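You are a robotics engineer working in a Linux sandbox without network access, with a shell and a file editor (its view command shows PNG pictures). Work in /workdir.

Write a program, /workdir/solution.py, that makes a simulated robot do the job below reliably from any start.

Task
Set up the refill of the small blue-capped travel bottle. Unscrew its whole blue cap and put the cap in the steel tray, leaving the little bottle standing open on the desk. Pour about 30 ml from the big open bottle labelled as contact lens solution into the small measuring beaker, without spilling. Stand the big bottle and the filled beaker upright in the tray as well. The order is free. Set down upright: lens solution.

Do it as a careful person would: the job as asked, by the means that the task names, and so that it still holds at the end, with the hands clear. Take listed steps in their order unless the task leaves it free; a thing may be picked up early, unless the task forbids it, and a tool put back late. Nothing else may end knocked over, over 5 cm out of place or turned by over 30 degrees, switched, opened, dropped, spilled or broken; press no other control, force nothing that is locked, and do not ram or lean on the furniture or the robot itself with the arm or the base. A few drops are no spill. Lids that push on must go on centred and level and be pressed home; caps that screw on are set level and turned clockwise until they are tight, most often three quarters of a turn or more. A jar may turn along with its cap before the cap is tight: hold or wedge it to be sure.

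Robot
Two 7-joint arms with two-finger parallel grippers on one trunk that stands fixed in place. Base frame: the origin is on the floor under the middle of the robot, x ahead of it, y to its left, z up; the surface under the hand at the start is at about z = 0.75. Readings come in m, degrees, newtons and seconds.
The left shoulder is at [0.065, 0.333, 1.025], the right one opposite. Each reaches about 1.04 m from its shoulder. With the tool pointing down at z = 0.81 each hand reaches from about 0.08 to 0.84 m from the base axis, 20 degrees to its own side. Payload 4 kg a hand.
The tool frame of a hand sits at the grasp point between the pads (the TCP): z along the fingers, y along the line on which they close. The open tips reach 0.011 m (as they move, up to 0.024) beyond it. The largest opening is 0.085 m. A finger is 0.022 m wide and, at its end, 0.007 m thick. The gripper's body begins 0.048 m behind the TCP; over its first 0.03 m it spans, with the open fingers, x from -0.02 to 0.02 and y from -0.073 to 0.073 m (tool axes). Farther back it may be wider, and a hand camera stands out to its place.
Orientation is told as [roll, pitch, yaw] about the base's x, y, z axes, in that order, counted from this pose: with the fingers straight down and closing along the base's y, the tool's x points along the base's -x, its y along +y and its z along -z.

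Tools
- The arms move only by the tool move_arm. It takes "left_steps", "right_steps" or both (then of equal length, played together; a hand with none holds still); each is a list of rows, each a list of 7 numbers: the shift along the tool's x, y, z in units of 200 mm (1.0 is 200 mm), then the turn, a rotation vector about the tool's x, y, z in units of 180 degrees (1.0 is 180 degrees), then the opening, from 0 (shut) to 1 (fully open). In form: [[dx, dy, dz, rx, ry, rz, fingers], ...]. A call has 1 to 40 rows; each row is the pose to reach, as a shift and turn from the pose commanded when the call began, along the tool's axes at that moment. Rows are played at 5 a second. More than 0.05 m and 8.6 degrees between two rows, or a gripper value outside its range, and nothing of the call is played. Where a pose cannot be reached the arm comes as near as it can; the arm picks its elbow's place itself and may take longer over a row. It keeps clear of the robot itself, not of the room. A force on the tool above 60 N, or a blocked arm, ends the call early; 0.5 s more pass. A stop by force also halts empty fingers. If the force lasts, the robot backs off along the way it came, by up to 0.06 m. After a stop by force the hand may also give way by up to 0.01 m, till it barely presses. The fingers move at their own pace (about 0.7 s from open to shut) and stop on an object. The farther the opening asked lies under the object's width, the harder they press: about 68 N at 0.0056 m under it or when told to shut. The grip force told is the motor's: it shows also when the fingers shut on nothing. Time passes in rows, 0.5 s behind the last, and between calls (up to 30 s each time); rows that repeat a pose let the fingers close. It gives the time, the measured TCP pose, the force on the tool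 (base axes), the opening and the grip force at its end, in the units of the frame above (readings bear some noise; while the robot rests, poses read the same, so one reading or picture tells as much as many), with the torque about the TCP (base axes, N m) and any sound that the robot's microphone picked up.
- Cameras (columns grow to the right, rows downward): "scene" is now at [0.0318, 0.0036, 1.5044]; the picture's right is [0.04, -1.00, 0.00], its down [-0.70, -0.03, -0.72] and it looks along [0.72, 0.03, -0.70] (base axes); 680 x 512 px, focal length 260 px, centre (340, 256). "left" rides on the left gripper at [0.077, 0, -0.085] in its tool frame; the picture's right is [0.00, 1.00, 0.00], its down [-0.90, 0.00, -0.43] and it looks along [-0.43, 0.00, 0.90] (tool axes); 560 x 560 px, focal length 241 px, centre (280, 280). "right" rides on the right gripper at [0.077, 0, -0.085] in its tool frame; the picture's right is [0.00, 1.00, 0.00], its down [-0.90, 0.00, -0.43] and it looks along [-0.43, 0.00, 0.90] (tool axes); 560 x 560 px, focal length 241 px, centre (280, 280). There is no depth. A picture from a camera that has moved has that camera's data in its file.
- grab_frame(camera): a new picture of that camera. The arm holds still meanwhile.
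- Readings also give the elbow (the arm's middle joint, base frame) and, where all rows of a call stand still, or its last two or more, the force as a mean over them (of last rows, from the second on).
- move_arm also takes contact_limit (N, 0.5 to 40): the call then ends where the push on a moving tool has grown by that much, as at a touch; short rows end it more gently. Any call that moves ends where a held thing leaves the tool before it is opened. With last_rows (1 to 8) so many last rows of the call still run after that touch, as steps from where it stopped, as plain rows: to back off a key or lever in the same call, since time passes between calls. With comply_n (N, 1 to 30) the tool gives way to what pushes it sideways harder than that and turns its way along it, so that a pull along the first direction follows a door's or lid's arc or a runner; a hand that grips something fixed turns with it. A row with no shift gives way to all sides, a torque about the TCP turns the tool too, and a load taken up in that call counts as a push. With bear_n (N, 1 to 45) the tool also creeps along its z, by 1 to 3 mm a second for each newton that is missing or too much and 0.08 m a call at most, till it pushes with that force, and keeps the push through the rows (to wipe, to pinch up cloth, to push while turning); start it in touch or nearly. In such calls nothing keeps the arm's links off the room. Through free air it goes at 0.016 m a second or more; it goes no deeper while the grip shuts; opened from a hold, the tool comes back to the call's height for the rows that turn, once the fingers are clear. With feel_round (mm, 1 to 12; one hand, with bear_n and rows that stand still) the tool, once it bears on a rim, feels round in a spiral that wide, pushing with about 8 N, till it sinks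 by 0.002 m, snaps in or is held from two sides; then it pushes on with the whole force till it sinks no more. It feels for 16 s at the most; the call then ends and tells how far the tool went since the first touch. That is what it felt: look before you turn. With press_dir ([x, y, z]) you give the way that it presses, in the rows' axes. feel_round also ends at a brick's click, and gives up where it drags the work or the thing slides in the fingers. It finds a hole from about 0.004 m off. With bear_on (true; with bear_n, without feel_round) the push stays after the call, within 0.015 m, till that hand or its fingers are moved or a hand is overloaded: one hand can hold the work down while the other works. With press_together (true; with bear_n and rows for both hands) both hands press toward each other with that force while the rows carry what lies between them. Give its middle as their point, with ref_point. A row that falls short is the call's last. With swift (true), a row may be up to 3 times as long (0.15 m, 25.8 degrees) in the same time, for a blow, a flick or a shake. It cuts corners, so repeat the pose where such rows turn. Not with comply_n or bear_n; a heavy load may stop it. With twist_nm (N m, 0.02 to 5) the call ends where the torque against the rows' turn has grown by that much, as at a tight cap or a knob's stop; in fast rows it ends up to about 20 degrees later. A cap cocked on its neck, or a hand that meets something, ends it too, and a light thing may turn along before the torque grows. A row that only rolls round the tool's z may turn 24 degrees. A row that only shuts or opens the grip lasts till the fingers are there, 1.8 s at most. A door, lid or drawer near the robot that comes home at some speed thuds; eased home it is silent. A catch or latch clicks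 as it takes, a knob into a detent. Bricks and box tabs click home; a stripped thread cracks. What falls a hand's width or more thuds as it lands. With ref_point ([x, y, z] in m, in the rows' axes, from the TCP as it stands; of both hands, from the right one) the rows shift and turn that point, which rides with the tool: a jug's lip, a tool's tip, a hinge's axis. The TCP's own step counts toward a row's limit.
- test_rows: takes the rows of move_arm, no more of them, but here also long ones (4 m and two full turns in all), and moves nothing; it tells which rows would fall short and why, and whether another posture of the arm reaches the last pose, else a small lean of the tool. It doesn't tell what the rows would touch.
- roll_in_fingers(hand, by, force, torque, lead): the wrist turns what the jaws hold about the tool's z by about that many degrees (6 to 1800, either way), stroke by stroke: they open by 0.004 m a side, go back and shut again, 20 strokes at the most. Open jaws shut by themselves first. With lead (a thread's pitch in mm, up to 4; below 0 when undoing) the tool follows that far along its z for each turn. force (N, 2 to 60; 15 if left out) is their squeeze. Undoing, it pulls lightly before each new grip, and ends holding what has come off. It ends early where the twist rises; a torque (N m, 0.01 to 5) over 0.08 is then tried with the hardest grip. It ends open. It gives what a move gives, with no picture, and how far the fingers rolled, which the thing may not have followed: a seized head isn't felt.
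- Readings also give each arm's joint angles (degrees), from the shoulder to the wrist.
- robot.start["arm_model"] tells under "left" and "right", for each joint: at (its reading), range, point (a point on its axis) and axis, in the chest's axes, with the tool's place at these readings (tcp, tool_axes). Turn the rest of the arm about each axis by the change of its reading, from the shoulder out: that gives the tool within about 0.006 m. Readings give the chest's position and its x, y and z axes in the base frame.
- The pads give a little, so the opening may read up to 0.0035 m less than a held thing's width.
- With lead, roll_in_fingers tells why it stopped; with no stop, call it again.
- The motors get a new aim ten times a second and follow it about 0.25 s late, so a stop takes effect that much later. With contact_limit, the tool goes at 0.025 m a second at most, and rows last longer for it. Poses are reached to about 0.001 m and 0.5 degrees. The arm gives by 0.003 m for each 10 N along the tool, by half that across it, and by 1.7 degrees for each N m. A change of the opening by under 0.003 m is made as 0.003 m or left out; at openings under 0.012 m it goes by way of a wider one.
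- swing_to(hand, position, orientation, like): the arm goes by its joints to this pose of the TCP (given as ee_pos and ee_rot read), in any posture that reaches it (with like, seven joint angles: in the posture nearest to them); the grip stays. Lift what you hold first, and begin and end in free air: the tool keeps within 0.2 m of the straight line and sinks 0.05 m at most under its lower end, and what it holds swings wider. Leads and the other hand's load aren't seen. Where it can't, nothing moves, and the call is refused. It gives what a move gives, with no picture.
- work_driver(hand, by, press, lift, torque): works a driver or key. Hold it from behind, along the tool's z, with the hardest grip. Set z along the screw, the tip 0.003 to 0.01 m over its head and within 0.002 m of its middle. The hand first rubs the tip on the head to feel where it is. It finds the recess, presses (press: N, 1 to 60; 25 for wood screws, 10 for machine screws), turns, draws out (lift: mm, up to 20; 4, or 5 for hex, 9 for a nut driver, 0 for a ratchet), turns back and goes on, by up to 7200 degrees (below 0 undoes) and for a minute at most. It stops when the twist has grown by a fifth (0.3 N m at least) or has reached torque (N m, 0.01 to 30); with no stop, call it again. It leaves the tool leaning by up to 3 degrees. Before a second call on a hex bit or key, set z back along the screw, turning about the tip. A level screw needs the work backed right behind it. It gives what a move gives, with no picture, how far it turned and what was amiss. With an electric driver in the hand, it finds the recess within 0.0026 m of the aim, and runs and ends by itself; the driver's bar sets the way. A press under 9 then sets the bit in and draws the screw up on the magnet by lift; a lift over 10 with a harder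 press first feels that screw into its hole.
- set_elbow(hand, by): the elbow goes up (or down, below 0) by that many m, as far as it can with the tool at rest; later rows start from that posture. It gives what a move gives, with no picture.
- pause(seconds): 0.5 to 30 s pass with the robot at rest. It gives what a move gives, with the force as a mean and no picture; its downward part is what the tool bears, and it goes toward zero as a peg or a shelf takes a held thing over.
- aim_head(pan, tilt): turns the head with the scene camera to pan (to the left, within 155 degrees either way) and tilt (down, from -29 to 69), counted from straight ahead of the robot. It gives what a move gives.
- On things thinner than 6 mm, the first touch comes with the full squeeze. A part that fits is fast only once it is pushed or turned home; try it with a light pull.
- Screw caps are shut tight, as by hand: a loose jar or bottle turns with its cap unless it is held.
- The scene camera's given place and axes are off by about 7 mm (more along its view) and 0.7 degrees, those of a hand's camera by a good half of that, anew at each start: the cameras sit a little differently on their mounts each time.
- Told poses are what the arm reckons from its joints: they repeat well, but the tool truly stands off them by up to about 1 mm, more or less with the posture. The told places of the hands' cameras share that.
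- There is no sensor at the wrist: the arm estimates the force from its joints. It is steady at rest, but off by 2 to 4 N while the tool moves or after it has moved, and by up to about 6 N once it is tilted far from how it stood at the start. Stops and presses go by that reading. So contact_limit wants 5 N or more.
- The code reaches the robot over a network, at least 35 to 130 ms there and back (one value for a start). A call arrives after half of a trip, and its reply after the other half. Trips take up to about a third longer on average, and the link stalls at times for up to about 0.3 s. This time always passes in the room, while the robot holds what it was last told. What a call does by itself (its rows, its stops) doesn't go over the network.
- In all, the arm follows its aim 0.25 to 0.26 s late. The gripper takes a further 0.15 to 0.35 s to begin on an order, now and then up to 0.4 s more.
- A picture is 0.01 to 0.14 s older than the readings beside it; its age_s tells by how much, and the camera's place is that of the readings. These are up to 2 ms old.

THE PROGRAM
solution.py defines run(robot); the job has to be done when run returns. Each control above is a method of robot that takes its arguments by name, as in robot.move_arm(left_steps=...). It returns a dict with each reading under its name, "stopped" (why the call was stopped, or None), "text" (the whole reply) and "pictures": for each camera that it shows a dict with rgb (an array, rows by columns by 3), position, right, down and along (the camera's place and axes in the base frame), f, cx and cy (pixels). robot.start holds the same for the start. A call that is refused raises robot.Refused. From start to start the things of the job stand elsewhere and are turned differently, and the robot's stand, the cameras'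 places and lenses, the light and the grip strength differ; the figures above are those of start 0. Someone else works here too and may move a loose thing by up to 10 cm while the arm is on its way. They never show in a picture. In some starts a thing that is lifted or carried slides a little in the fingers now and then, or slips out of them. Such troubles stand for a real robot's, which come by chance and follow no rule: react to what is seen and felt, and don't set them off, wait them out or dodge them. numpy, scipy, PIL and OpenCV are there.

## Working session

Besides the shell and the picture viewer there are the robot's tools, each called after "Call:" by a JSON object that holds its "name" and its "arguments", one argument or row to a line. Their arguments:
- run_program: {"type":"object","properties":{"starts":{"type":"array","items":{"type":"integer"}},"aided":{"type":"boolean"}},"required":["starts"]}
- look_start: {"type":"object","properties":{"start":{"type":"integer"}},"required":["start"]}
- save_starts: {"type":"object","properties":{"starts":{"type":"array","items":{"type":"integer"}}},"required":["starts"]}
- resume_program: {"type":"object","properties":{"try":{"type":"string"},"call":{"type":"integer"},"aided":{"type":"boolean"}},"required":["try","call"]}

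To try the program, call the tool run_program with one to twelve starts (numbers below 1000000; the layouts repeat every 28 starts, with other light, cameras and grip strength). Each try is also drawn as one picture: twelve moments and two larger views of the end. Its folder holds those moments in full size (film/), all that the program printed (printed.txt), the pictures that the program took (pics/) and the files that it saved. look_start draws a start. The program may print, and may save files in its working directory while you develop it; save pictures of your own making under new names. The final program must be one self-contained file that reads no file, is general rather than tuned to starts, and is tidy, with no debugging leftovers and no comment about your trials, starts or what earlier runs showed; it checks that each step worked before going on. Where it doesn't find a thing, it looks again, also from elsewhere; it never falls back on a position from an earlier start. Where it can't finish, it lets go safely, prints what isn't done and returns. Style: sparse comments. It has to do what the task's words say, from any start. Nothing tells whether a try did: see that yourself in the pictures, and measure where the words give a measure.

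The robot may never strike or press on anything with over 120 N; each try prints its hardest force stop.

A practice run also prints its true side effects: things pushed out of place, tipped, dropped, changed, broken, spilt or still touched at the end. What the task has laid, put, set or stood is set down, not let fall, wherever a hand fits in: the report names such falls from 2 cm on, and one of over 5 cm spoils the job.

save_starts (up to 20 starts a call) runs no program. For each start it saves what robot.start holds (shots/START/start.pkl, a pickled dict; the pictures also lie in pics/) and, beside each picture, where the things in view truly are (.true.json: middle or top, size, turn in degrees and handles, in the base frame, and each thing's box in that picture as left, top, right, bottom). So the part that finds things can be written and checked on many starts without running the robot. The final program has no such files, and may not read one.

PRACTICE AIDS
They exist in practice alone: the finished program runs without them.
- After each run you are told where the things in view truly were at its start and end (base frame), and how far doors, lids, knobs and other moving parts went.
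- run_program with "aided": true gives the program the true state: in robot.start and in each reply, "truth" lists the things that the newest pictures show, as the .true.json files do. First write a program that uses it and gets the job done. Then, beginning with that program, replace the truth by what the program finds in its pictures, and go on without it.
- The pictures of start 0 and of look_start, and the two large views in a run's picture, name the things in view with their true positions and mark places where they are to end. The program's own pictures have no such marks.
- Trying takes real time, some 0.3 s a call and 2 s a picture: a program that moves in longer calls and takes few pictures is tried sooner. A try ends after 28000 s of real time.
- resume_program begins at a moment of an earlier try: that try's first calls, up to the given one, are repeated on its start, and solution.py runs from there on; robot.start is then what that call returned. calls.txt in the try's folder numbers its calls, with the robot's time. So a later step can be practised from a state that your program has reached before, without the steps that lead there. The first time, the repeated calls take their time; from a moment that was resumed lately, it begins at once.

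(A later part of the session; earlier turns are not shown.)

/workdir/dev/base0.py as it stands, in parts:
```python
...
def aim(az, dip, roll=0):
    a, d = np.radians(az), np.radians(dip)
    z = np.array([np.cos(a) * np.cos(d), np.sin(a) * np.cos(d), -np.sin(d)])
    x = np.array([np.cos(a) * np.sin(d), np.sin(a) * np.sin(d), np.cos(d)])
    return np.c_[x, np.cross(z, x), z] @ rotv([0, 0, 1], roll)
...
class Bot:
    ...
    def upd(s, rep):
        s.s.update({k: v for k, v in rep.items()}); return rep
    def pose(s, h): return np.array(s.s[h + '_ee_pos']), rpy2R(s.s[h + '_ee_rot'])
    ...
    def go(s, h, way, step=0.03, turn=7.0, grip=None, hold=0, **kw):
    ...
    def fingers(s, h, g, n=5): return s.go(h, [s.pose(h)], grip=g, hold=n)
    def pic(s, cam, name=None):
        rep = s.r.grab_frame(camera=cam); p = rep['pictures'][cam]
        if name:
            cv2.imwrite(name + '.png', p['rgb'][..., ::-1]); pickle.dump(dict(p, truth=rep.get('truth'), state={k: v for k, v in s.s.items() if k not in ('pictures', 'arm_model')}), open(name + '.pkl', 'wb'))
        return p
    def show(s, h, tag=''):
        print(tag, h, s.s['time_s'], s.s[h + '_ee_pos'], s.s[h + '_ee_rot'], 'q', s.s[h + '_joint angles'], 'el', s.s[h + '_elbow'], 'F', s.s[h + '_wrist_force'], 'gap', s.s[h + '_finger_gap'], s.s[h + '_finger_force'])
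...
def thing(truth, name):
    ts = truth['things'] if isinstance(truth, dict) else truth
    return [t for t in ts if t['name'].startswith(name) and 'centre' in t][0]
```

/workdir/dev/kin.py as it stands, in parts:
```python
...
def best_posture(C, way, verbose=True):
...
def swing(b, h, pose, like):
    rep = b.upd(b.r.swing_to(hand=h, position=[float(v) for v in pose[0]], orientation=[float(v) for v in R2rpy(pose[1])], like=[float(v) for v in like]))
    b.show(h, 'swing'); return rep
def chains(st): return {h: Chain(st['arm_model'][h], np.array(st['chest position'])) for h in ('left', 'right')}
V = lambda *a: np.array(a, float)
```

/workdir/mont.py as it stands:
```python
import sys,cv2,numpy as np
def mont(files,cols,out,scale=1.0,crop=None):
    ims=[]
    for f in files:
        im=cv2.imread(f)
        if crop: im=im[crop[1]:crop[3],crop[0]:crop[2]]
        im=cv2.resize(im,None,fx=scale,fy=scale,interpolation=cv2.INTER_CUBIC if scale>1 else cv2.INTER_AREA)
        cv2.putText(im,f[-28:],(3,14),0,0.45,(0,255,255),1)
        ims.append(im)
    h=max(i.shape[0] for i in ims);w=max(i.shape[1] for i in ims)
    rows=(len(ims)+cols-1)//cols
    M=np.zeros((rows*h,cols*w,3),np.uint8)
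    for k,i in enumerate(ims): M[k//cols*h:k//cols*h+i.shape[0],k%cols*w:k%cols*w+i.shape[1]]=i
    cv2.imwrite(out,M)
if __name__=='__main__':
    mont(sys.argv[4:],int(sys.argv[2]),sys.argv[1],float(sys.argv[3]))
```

View /workdir/v/a.png

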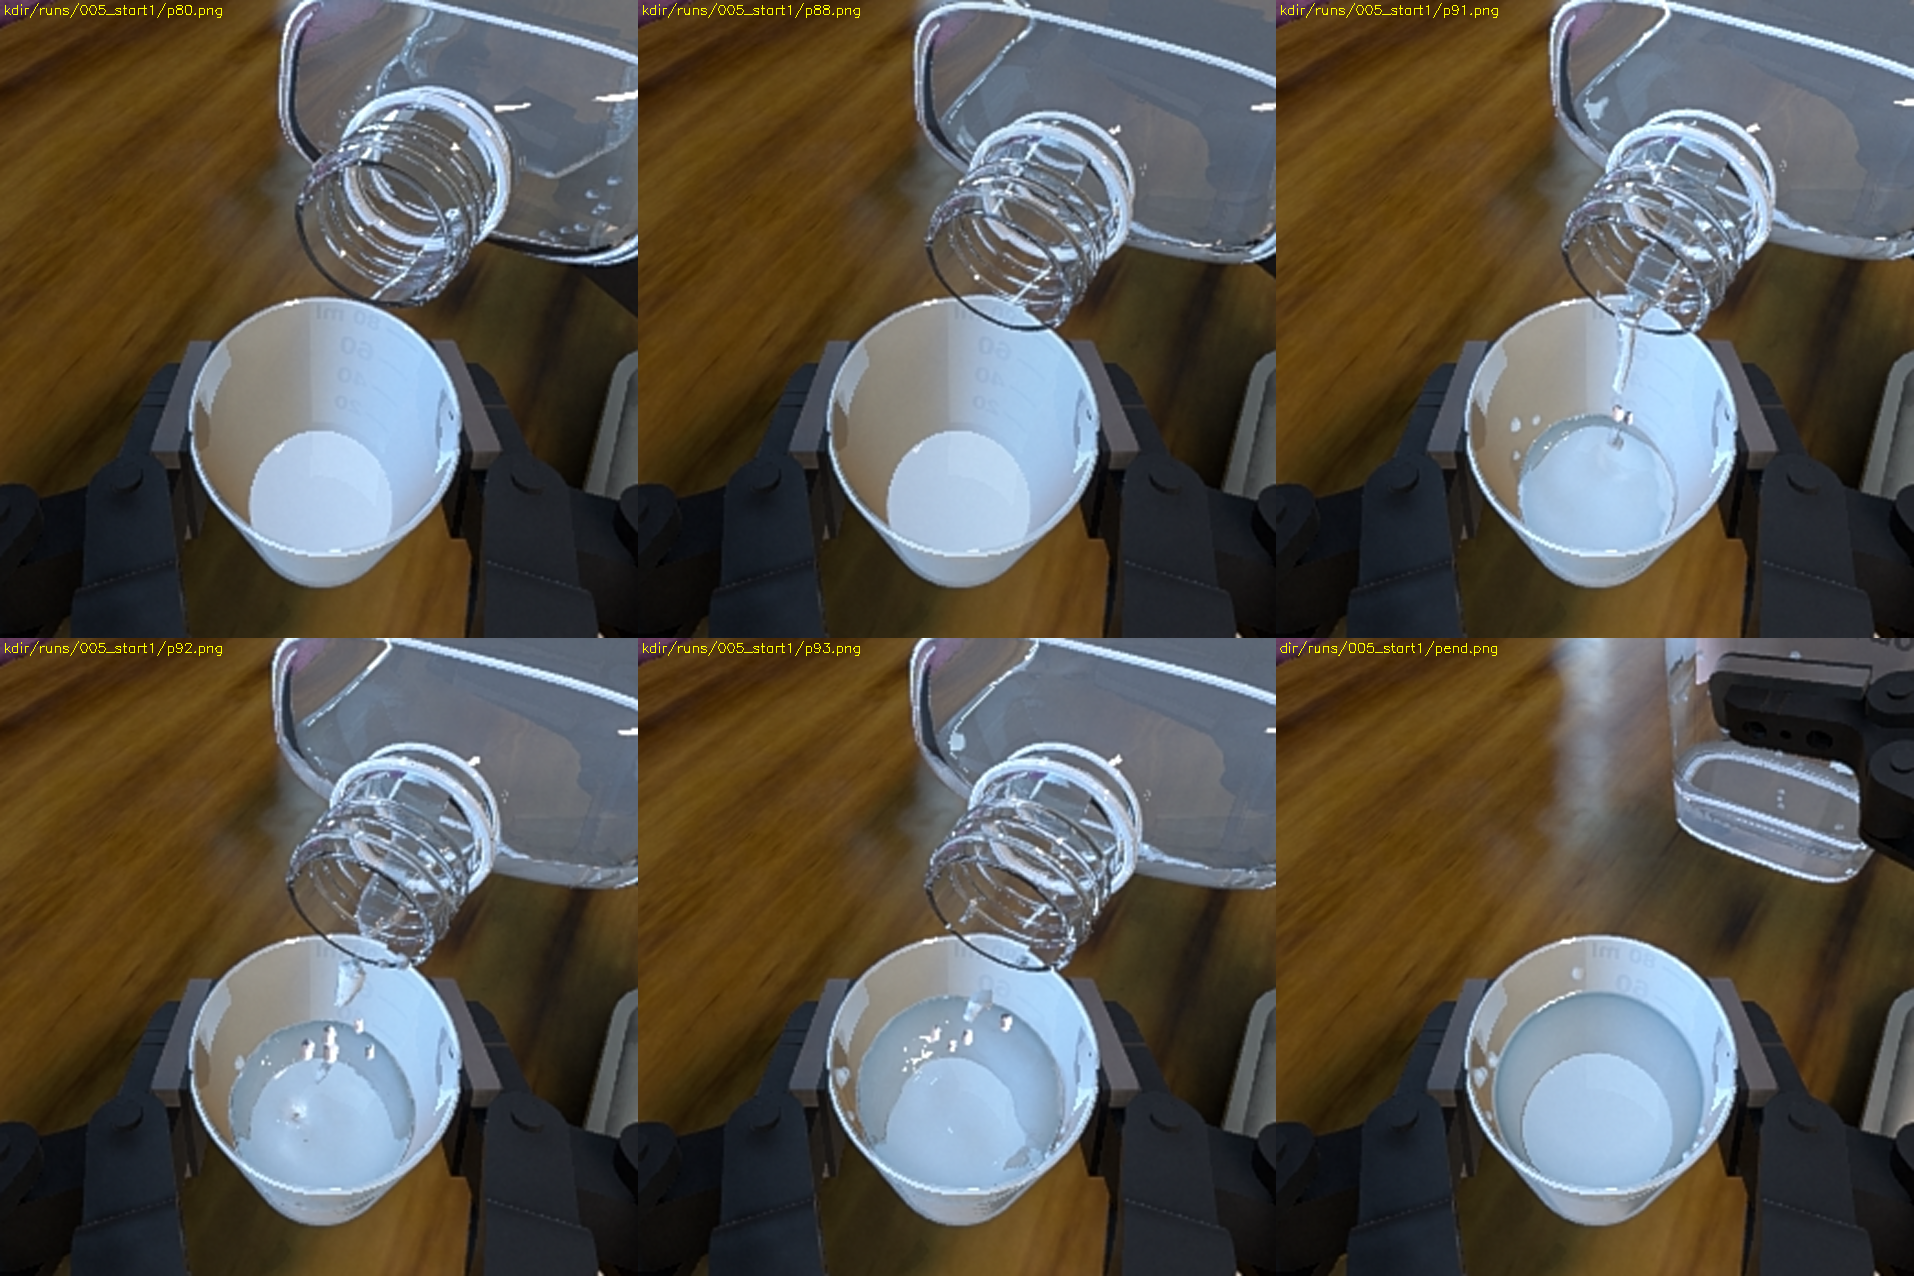

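View /workdir/v/b.png

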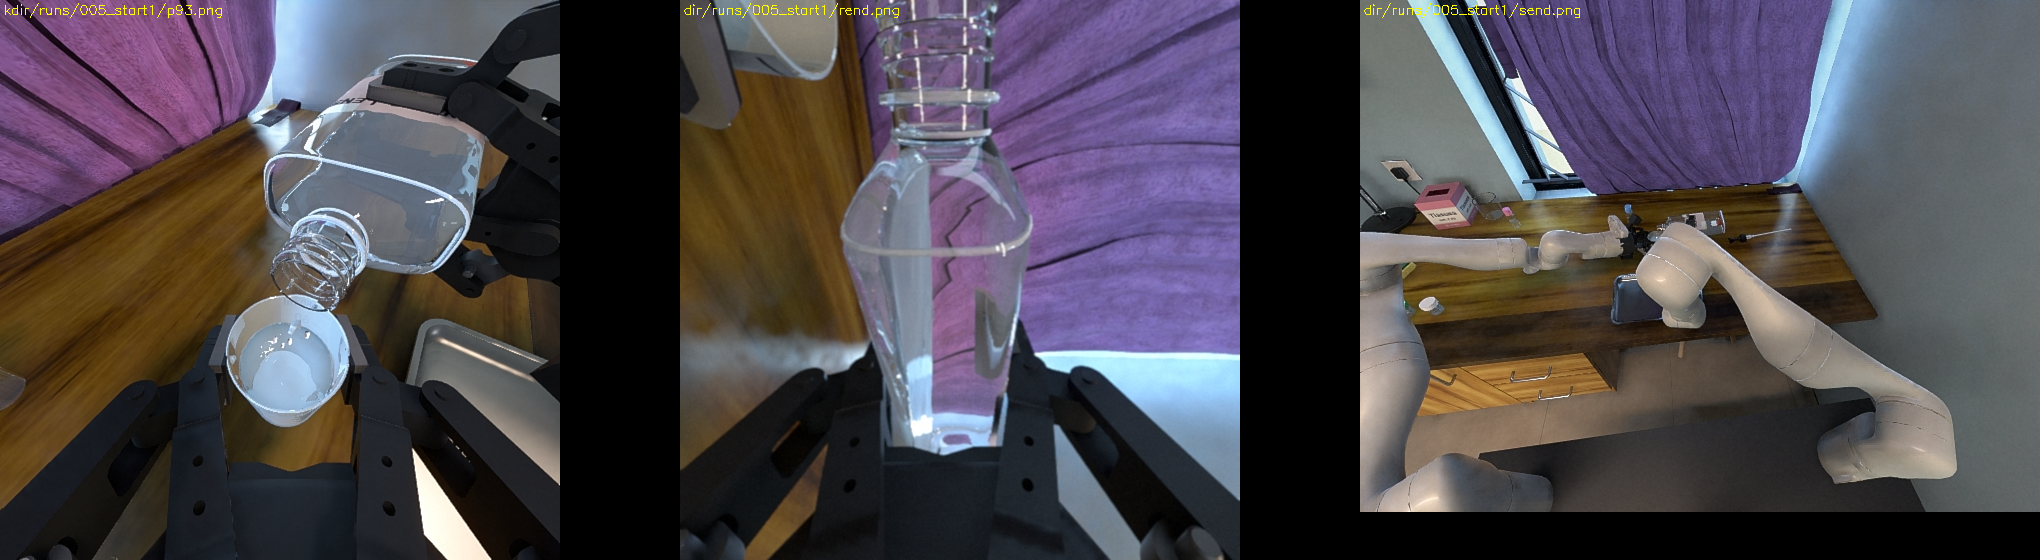

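```bash
cd /workdir; cat > dev/e4.py <<'E'
def run(robot):
    b = Bot(robot); C = chains(robot.start)
    T = robot.start['truth']
    def where(n, cam='scene'):
        t = robot.grab_frame(camera=cam)['truth']; t = thing(t, n); print(t); return np.array(t['centre']), t['yaw']
    tb = np.array(thing(T, 'blue-c')['centre'])
    S = V(0.62, 0.08, 0.80)
    way = [(V(0.5, -0.2, 1.08), aim(-60, 90)), (S + [0, 0, 0.09], aim(-60, 90))]
    swing(b, 'right', way[0], best_posture(C['right'], way))
    way = [(V(0.6, 0.2, 1.05), aim(-12, 22)), (tb, aim(-12, 22)), (S + [0, 0, 0.03], aim(-60, 22))]
    swing(b, 'left', way[0], best_posture(C['left'], way))
    R = aim(-12, 22)
    b.go('left', [(V(tb[0], tb[1], 0.785) - R[:, 2] * 0.1, R)])
    tb, _ = where('blue-c', 'left')
    off = 0.008
    G = V(tb[0], tb[1], 0.786) - aim(-12, 0)[:, 2] * off
    b.go('left', [(G - R[:, 2] * 0.06, R), (G, R)], step=0.015, grip=0.06 / 0.085); b.pic('left', 't0')
    for g in (0.03, 0.026, 0.022):
        b.fingers('left', g / 0.085); b.show('left', 'grip %.3f' % g)
    b.pic('left', 't1')
    b.go('left', [(G + [0, 0, 0.05], R), (S + [0, 0, 0.036] - aim(-60, 0)[:, 2] * off, aim(-60, 22))], step=0.015, turn=4); b.show('left'); b.pic('left', 't2')
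    Rr = aim(-60, 90)
    b.go('right', [(S + [0, 0, 0.2], Rr)], grip=0.045 / 0.085); b.pic('right', 'r0')
    print(robot.grab_frame(camera='right')['truth'])
    rep = b.go('right', [(S + [0, 0, 0.13], Rr), (S + [0, 0, 0.09], Rr)], step=0.01); print(rep['text']); b.pic('right', 'r1'); b.pic('left', 't3'); b.pic('scene', 's1')
    for sg in (1, -1):
        print(robot.test_rows(right_steps=[[0, 0, 0, 0, 0, sg * k * 8 / 180, 0.4] for k in range(1, 16)])['text'])
E
cat dev/base0.py dev/kin.py dev/e4.py > solution.py
```

```text
(no output)
```

Call:
{"name": "run_program", "arguments": {
  "starts": [1],
  "aided": true
}}

```text
start 1: the program ran to its end; ended at 46 s after 21 calls; force stops 0; side effects: travel was pushed out of place; travel is still touched; picture: runs/006_start1/film.png
truly, at the start (base frame, m): blue-capped travel bottle middle [0.879, 0.154, 0.79], turned -80.0 degrees; steel tray top [0.52, 0.058, 0.753], turned -92.0 degrees; lens solution bottle middle [0.741, -0.214, 0.856], turned -1.0 degrees; measuring beaker middle [0.861, 0.011, 0.781], turned 39.0 degrees; steel tray middle [0.52, 0.058, 0.759], turned -90.0 degrees
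truly, at the end (base frame, m): blue-capped travel bottle middle [0.621, 0.08, 0.84], turned -129.0 degrees; steel tray top [0.52, 0.058, 0.753], turned -92.0 degrees; lens solution bottle middle [0.741, -0.214, 0.856], turned -1.0 degrees; measuring beaker middle [0.861, 0.011, 0.781], turned 39.0 degrees; blue flip lid middle [0.621, 0.08, 0.887], turned to -0.0 degrees (shut 0.0, open 150.0); bottle cap middle [0.621, 0.08, 0.874], turned -129.0 degrees; steel tray middle [0.52, 0.058, 0.759], turned -90.0 degrees; screw pump middle [0.747, -0.354, 0.767], turned -172.0 degrees; funnel middle [0.7, 0.479, 0.781], turned -50.0 degrees
truly, parts that move: blue flip lid turns from 0 (shut) to 150 (open) degrees: -0 at the start, -0 to -0 on the way, -0 at the end
0.447, 0.2709, 1.1778] F [-1.7, -1.2, -0.2] gap 0.0281 29.4
 left 37.8 [0.6163, 0.0881, 0.8371] [-0.4, 68.2, 119.4] q [-14.6, 58.6, -19.3, 111.5, 68.6, -48.7, -4.4] el [0.4052, 0.4259, 1.2459] F [1.4, 0.9, 0.8] gap 0.0281 29.3
[{'name': 'blue-capped travel bottle', 'centre': [0.621, 0.08, 0.84], 'size': [0.028, 0.028, 0.08], 'yaw': -129.0, 'tilt': 1, 'foot_top_z': [0.8, 0.881]}, {'name': 'steel tray', 'top': [0.52, 0.058, 0.753], 'size': [0.24, 0.14], 'yaw': -92.0}, {'name': 'lens solution bottle', 'centre': [0.741, -0.214, 0.856], 'size': [0.082, 0.043, 0.212], 'yaw': -1.0, 'tilt': 0, 'foot_top_z': [0.75, 0.962]}, {'name': 'measuring beaker', 'centre': [0.861, 0.011, 0.781], 'size': [0.05, 0.05, 0.062], 'yaw': 39.0, 'tilt': 0, 'foot_top_z': [0.75, 0.812]}, {'name': 'bottle cap', 'centre': [0.621, 0.08, 0.874], 'size': [0.023, 0.023, 0.02], 'yaw': -129.0, 'tilt': 1, 'foot_top_z': [0.864, 0.884]}, {'name': 'blue flip lid', 'centre': [0.621, 0.081, 0.887], 'moves': 'turns', 'axis': [0.63, 0.78, 0.0], 'pivot':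 [0.63, 0.073, 0.884], 'now': -0.0, 'shut_open': [0.0, 150.0]}, {'name': 'steel tray', 'centre': [0.52, 0.058, 0.759], 'size': [0.27, 0.17, 0.018], 'yaw': -90.0, 'tilt': 0, 'foot_top_z': [0.75, 0.768]}, {'name': 'screw pump', 'centre': [0.747, -0.354, 0.767], 'size': [0.031, 0.031, 0.216], 'yaw': -172.0, 'tilt': 91, 'foot_top_z': [0.744, 0.789]}, {'name': 'funnel', 'centre': [0.7, 0.479, 0.781], 'size': [0.072, 0.057, 0.063], 'yaw': -50.0, 'tilt': 180, 'foot_top_z': [0.75, 0.813]}]
time_s: 44.8
left_ee_pos: [0.6162, 0.088, 0.8364]
left_ee_rot: [-0.2, 68.2, 119.5]
left_wrist_force: [0.7, 0.8, 1.2]
left_moment: [-0.07, 0.16, 0.11]
left_finger_gap: 0.0281
left_finger_force: 30.0
left_joint angles: [-14.6, 58.7, -19.3, 111.4, 68.6, -48.7, -4.5]
left_elbow: [0.405, 0.426, 1.2449]
right_ee_pos: [0.6192, 0.0803, 0.8896]
right_ee_rot: [-0.1, -0.1, 120.0]
right_wrist_force: [0.9, 0.1, -0.6]
right_moment: [-0.08, 0.27, 0.19]
right_finger_gap: 0.0452
right_finger_force: 0.0
right_joint angles: [37.9, 64.0, 8.2, 27.8, -7.4, 88.3, -94.0]
right_elbow: [0.3619, -0.1018, 1.2089]
right joints allow a turn about the tool's z of: [80.0, -280.0]
chest position: [0.0001, 0.0001, 1.0248]
chest axes: [[1.0, 0.0, 0.0], [0.0, 1.0, 0.0], [0.0, 0.0, 1.0]]
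head pan, tilt: [-7.3, 49.2]
right hand would fall short: row 13, 14, 15 (row 13: joint 7 at its end (1 is at the shoulder); short by 0.0 m and 9.0 degrees; another posture of the arm reaches the last pose)
every row is in reach
```

```bash
cd /workdir; grep -E "^(posture|swing|grip)" runs/006_start1/printed.txt | cut -c1-220; python3 mont.py v/a.png 3 1.0 runs/006_start1/{t0,t2,t3,r0,r1,s1}.png
```

```text
posture [ 23.  20.  10.  76.  -4.  85. -73.] end [ 38.  64.   8.  27.  -7.  89. -94.] wall 0.182 desk 0.366 lim 25 err 0.0001 [ 0.2  -0.28  1.42] [ 0.36 -0.1   1.21]
swing right 12.0 [0.5003, -0.2005, 1.08] [0.1, 0.1, 120.0] q [23.1, 20.3, 10.2, 75.3, -3.4, 84.8, -73.2] el [0.1969, -0.277, 1.419] F [0.3, 1.7, 1.0] gap 0.0851 0.2
posture [  8.  14.  -8. 134.  -7. -36.   6.] end [-12.  59. -17. 111.  67. -50.  -5.] wall 0.684 desk 0.076 lim 11 err 0.0000 [0.16 0.32 1.43] [0.41 0.41 1.24]
swing left 20.5 [0.6001, 0.2005, 1.0498] [-0.1, 68.1, 167.8] q [7.2, 14.7, -9.0, 133.8, -7.3, -36.7, 6.6] el [0.1651, 0.3219, 1.432] F [-1.7, -0.9, -0.9] gap 0.0851 0.2
grip 0.030 left 27.9 [0.8697, 0.1554, 0.7863] [-0.1, 67.7, 168.3] q [9.4, 68.7, -5.0, 82.8, -2.4, -39.1, 6.3] el [0.447, 0.2709, 1.1778] F [-1.8, -1.2, -0.1] gap 0.0304 0.1
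grip 0.026 left 30.3 [0.8698, 0.1554, 0.7863] [-0.1, 67.7, 168.3] q [9.4, 68.7, -5.0, 82.8, -2.4, -39.1, 6.3] el [0.447, 0.2709, 1.1778] F [-1.9, -1.2, -0.1] gap 0.0281 17.8
grip 0.022 left 32.6 [0.8697, 0.1554, 0.7863] [-0.1, 67.7, 168.3] q [9.4, 68.7, -5.0, 82.8, -2.4, -39.1, 6.3] el [0.447, 0.2709, 1.1778] F [-1.7, -1.2, -0.2] gap 0.0281 29.4
```

View /workdir/v/a.png

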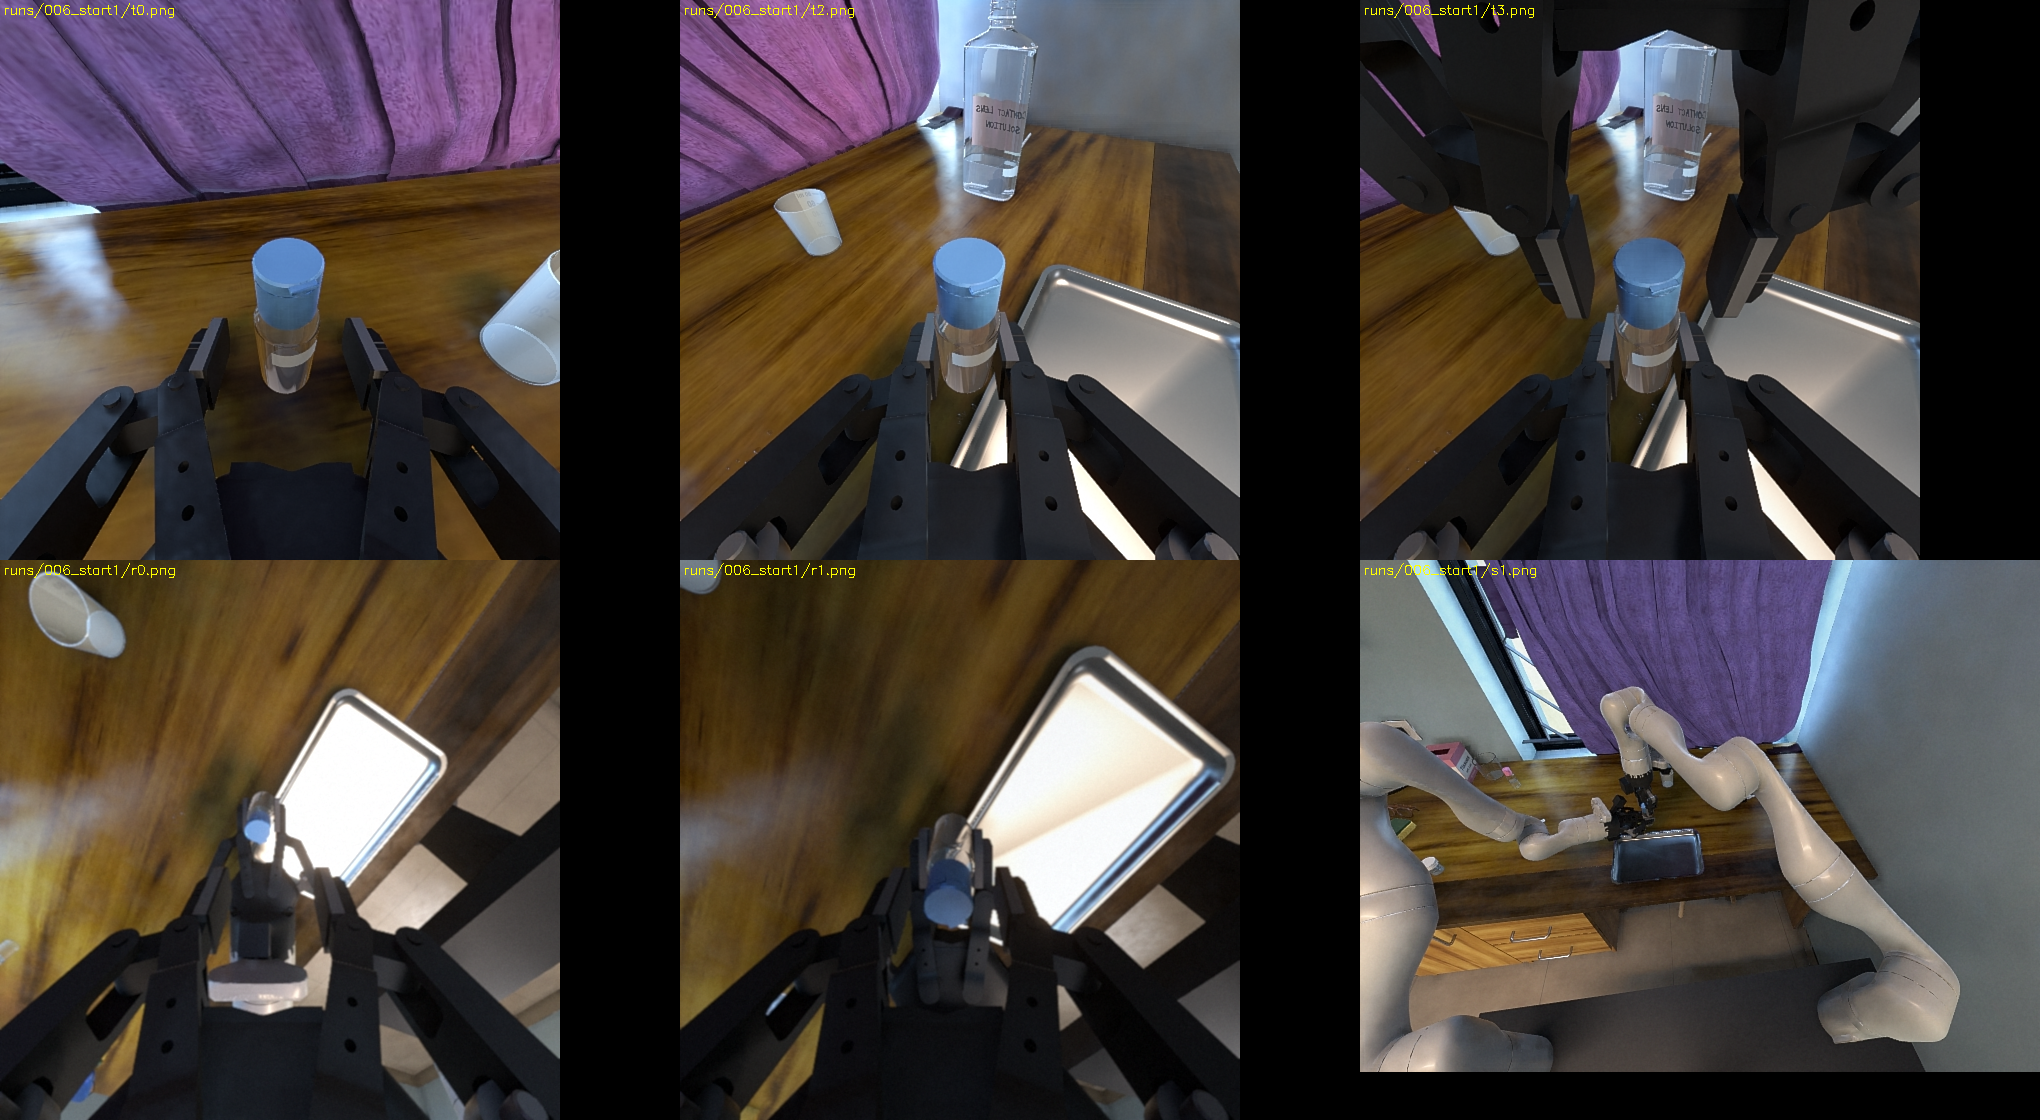

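```bash
cd /workdir; cat > dev/e5.py <<'E'
def run(robot):
    b = Bot(robot); b.grip = {'left': 0.022 / 0.085, 'right': 0.045 / 0.085}
    p, R = b.pose('right')
    b.go('right', [(V(0.621, 0.0803, 0.887), R)], grip=0.032 / 0.085, hold=3)
    b.fingers('left', 0.0); b.show('left')
    def tr(cam='left'):
        for t in robot.grab_frame(camera=cam)['truth']:
            if t['name'][:4] in ('blue', 'bott'): print('   ', t['name'], t['centre'], t.get('yaw'), t.get('tilt'), t.get('now'))
    for k in range(8):
        rep = b.upd(robot.roll_in_fingers(hand='right', by=-180, force=25, torque=1.5, lead=-3))
        print(k, rep['stopped'], {a: v for a, v in rep.items() if a not in robot.start and a not in ('truth', 'pictures')}); b.show('right'); b.show('left'); tr(); b.pic('left', 'u%d' % k)
        if rep['right_finger_force'] > 3: print(rep['text']); break
    p, R = b.pose('right'); b.grip['right'] = (b.s['right_finger_gap'] - 0.003) / 0.085
    b.go('right', [(p + [0, 0, 0.04], R)], step=0.005, contact_limit=8); b.show('right'); tr(); b.pic('left', 'off'); b.pic('right', 'offr')
E
cat dev/base0.py dev/kin.py dev/e5.py > solution.py
```

```text
(no output)
```

Call:
{"name": "resume_program", "arguments": {
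  "try": "006_start1",
  "call": 21,
  "aided": true
}}

```text
start 1: the program ran to its end; ended at 136 s after 15 calls; force stops 0; side effects: travel was pushed out of place; travel is still touched; travel/cap is still touched; travel/flip is still touched; picture: runs/007_start1/film.png
truly, at the start (base frame, m): blue-capped travel bottle middle [0.879, 0.154, 0.79], turned -80.0 degrees; steel tray top [0.52, 0.058, 0.753], turned -92.0 degrees; lens solution bottle middle [0.741, -0.214, 0.856], turned -1.0 degrees; measuring beaker middle [0.861, 0.011, 0.781], turned 39.0 degrees; steel tray middle [0.52, 0.058, 0.759], turned -90.0 degrees
truly, at the end (base frame, m): blue-capped travel bottle middle [0.622, 0.08, 0.845], turned -132.0 degrees; steel tray top [0.52, 0.058, 0.753], turned -92.0 degrees; lens solution bottle middle [0.741, -0.214, 0.856], turned -1.0 degrees; measuring beaker middle [0.861, 0.011, 0.781], turned 39.0 degrees; blue flip lid middle [0.622, 0.077, 0.942], turned to 0.0 degrees (shut 0.0, open 150.0); bottle cap middle [0.622, 0.078, 0.929], turned 130.0 degrees; steel tray middle [0.52, 0.058, 0.759], turned -90.0 degrees
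truly, parts that move: blue flip lid turns from 0 (shut) to 150 (open) degrees: -0 at the start, -0 to 0.1 on the way, 0 at the end
843] -132.0 1 None
    blue flip lid [0.623, 0.078, 0.891] None None -0.0
    bottle cap [0.622, 0.078, 0.878] 124.0 1 None
1 None {'left_mean force': [0.54, -0.1, -1.0], 'right_mean force': [0.65, -0.6, -1.14], 'fingers rolled': -180.0, 'strokes': 3}
 right 111.6 [0.6228, 0.0763, 0.8928] [0.0, 0.8, -71.7] q [33.3, 64.6, -10.1, 26.7, 8.3, 88.8, 70.4] el [0.3799, -0.1258, 1.2061] F [1.0, -0.5, -1.4] gap 0.0343 0.1
 left 111.6 [0.6168, 0.0882, 0.841] [0.8, 69.1, 120.8] q [-15.1, 58.7, -19.7, 111.6, 68.5, -49.4, -4.5] el [0.405, 0.4291, 1.2451] F [0.1, -0.4, -1.1] gap 0.0277 51.2
    blue-capped travel bottle [0.622, 0.08, 0.845] -132.0 1 None
    blue flip lid [0.623, 0.079, 0.895] None None -0.0
    bottle cap [0.623, 0.079, 0.883] -57.0 1 None
2 it has come off its thread and is still held {'fingers rolled': -180.0, 'strokes': 3}
 right 132.3 [0.6247, 0.0767, 0.8981] [0.6, 1.6, -32.5] q [32.1, 66.0, -16.2, 23.4, 13.1, 91.4, 109.1] el [0.3879, -0.131, 1.1981] F [0.3, 2.4, 0.1] gap 0.0248 51.7
 left 132.3 [0.6169, 0.0881, 0.8409] [0.7, 69.1, 120.7] q [-15.0, 58.7, -19.7, 111.6, 68.5, -49.3, -4.5] el [0.405, 0.4291, 1.2451] F [1.3, -1.2, -1.1] gap 0.0277 51.5
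    blue-capped travel bottle [0.622, 0.079, 0.845] -132.0 1 None
    blue flip lid [0.622, 0.077, 0.902] None None 0.1
    bottle cap [0.623, 0.078, 0.889] 130.0 6 None
time_s: 132.3
left_ee_pos: [0.6169, 0.0881, 0.8409]
left_ee_rot: [0.7, 69.1, 120.7]
left_wrist_force: [1.3, -1.2, -1.1]
left_moment: [-0.15, 0.08, 0.12]
left_finger_gap: 0.0277
left_finger_force: 51.5
left_joint angles: [-15.0, 58.7, -19.7, 111.6, 68.5, -49.3, -4.5]
left_elbow: [0.405, 0.4291, 1.2451]
right_ee_pos: [0.6247, 0.0767, 0.8981]
right_ee_rot: [0.6, 1.6, -32.5]
right_wrist_force: [0.3, 2.4, 0.1]
right_moment: [-0.36, 0.05, -0.06]
right_finger_gap: 0.0248
right_finger_force: 51.7
right_joint angles: [32.1, 66.0, -16.2, 23.4, 13.1, 91.4, 109.1]
right_elbow: [0.3879, -0.131, 1.1981]
chest position: [0.0001, 0.0001, 1.0248]
chest axes: [[1.0, 0.0, 0.0], [0.0, 1.0, 0.0], [0.0, 0.0, 1.0]]
head pan, tilt: [-7.3, 49.2]
fingers rolled: -180.0
strokes: 3
stopped: it has come off its thread and is still held
 right 135.1 [0.6245, 0.0764, 0.9378] [0.6, 1.6, -32.5] q [33.4, 67.5, -15.8, 12.3, 13.1, 100.7, 110.4] el [0.3869, -0.121, 1.1879] F [0.0, 2.1, -2.5] gap 0.0248 22.9
    blue-capped travel bottle [0.622, 0.08, 0.845] -132.0 1 None
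    blue flip lid [0.622, 0.077, 0.941] None None 0.0
    bottle cap [0.622, 0.078, 0.929] 130.0 6 None
```

```bash
cd /workdir; head -8 runs/007_start1/printed.txt | cut -c1-250; cat runs/007_start1/calls.txt | tail -16; python3 mont.py v/a.png 5 0.7 runs/007_start1/{u0,u1,u2,off,offr}.png
```

```text
 left 48.8 [0.6163, 0.088, 0.8365] [-0.2, 68.2, 119.5] q [-14.6, 58.7, -19.3, 111.4, 68.6, -48.7, -4.5] el [0.4049, 0.426, 1.245] F [0.7, 0.6, 1.0] gap 0.0281 50.5
0 None {'left_mean force': [1.76, 0.47, -0.63], 'right_mean force': [-0.5, 0.25, -0.88], 'fingers rolled': -180.0, 'strokes': 5}
 right 84.4 [0.6221, 0.0785, 0.8911] [-0.2, 0.0, -110.7] q [35.2, 65.0, -3.1, 25.5, 2.6, 89.7, 32.8] el [0.3749, -0.1151, 1.203] F [-0.1, 0.3, -1.3] gap 0.0347 0.1
 left 84.4 [0.6166, 0.0879, 0.8388] [0.4, 68.3, 120.3] q [-14.7, 58.5, -19.5, 111.5, 68.6, -48.6, -4.9] el [0.404, 0.4259, 1.2472] F [1.8, 0.5, -0.7] gap 0.0277 50.7
    blue-capped travel bottle [0.622, 0.079, 0.843] -132.0 1 None
    blue flip lid [0.623, 0.078, 0.891] None None -0.0
    bottle cap [0.622, 0.078, 0.878] 124.0 1 None
1 None {'left_mean force': [0.54, -0.1, -1.0], 'right_mean force': [0.65, -0.6, -1.14], 'fingers rolled': -180.0, 'strokes': 3}
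21 45.5 s test_rows
22 47.0 s move_arm
23 48.8 s move_arm
24 84.4 s roll_in_fingers
25 84.5 s grab_frame
26 84.7 s grab_frame
27 111.6 s roll_in_fingers
28 111.7 s grab_frame
29 111.8 s grab_frame
30 132.3 s roll_in_fingers
31 132.5 s grab_frame
32 132.6 s grab_frame
33 135.1 s move_arm
34 135.2 s grab_frame
35 135.4 s grab_frame
36 135.5 s grab_frame
```

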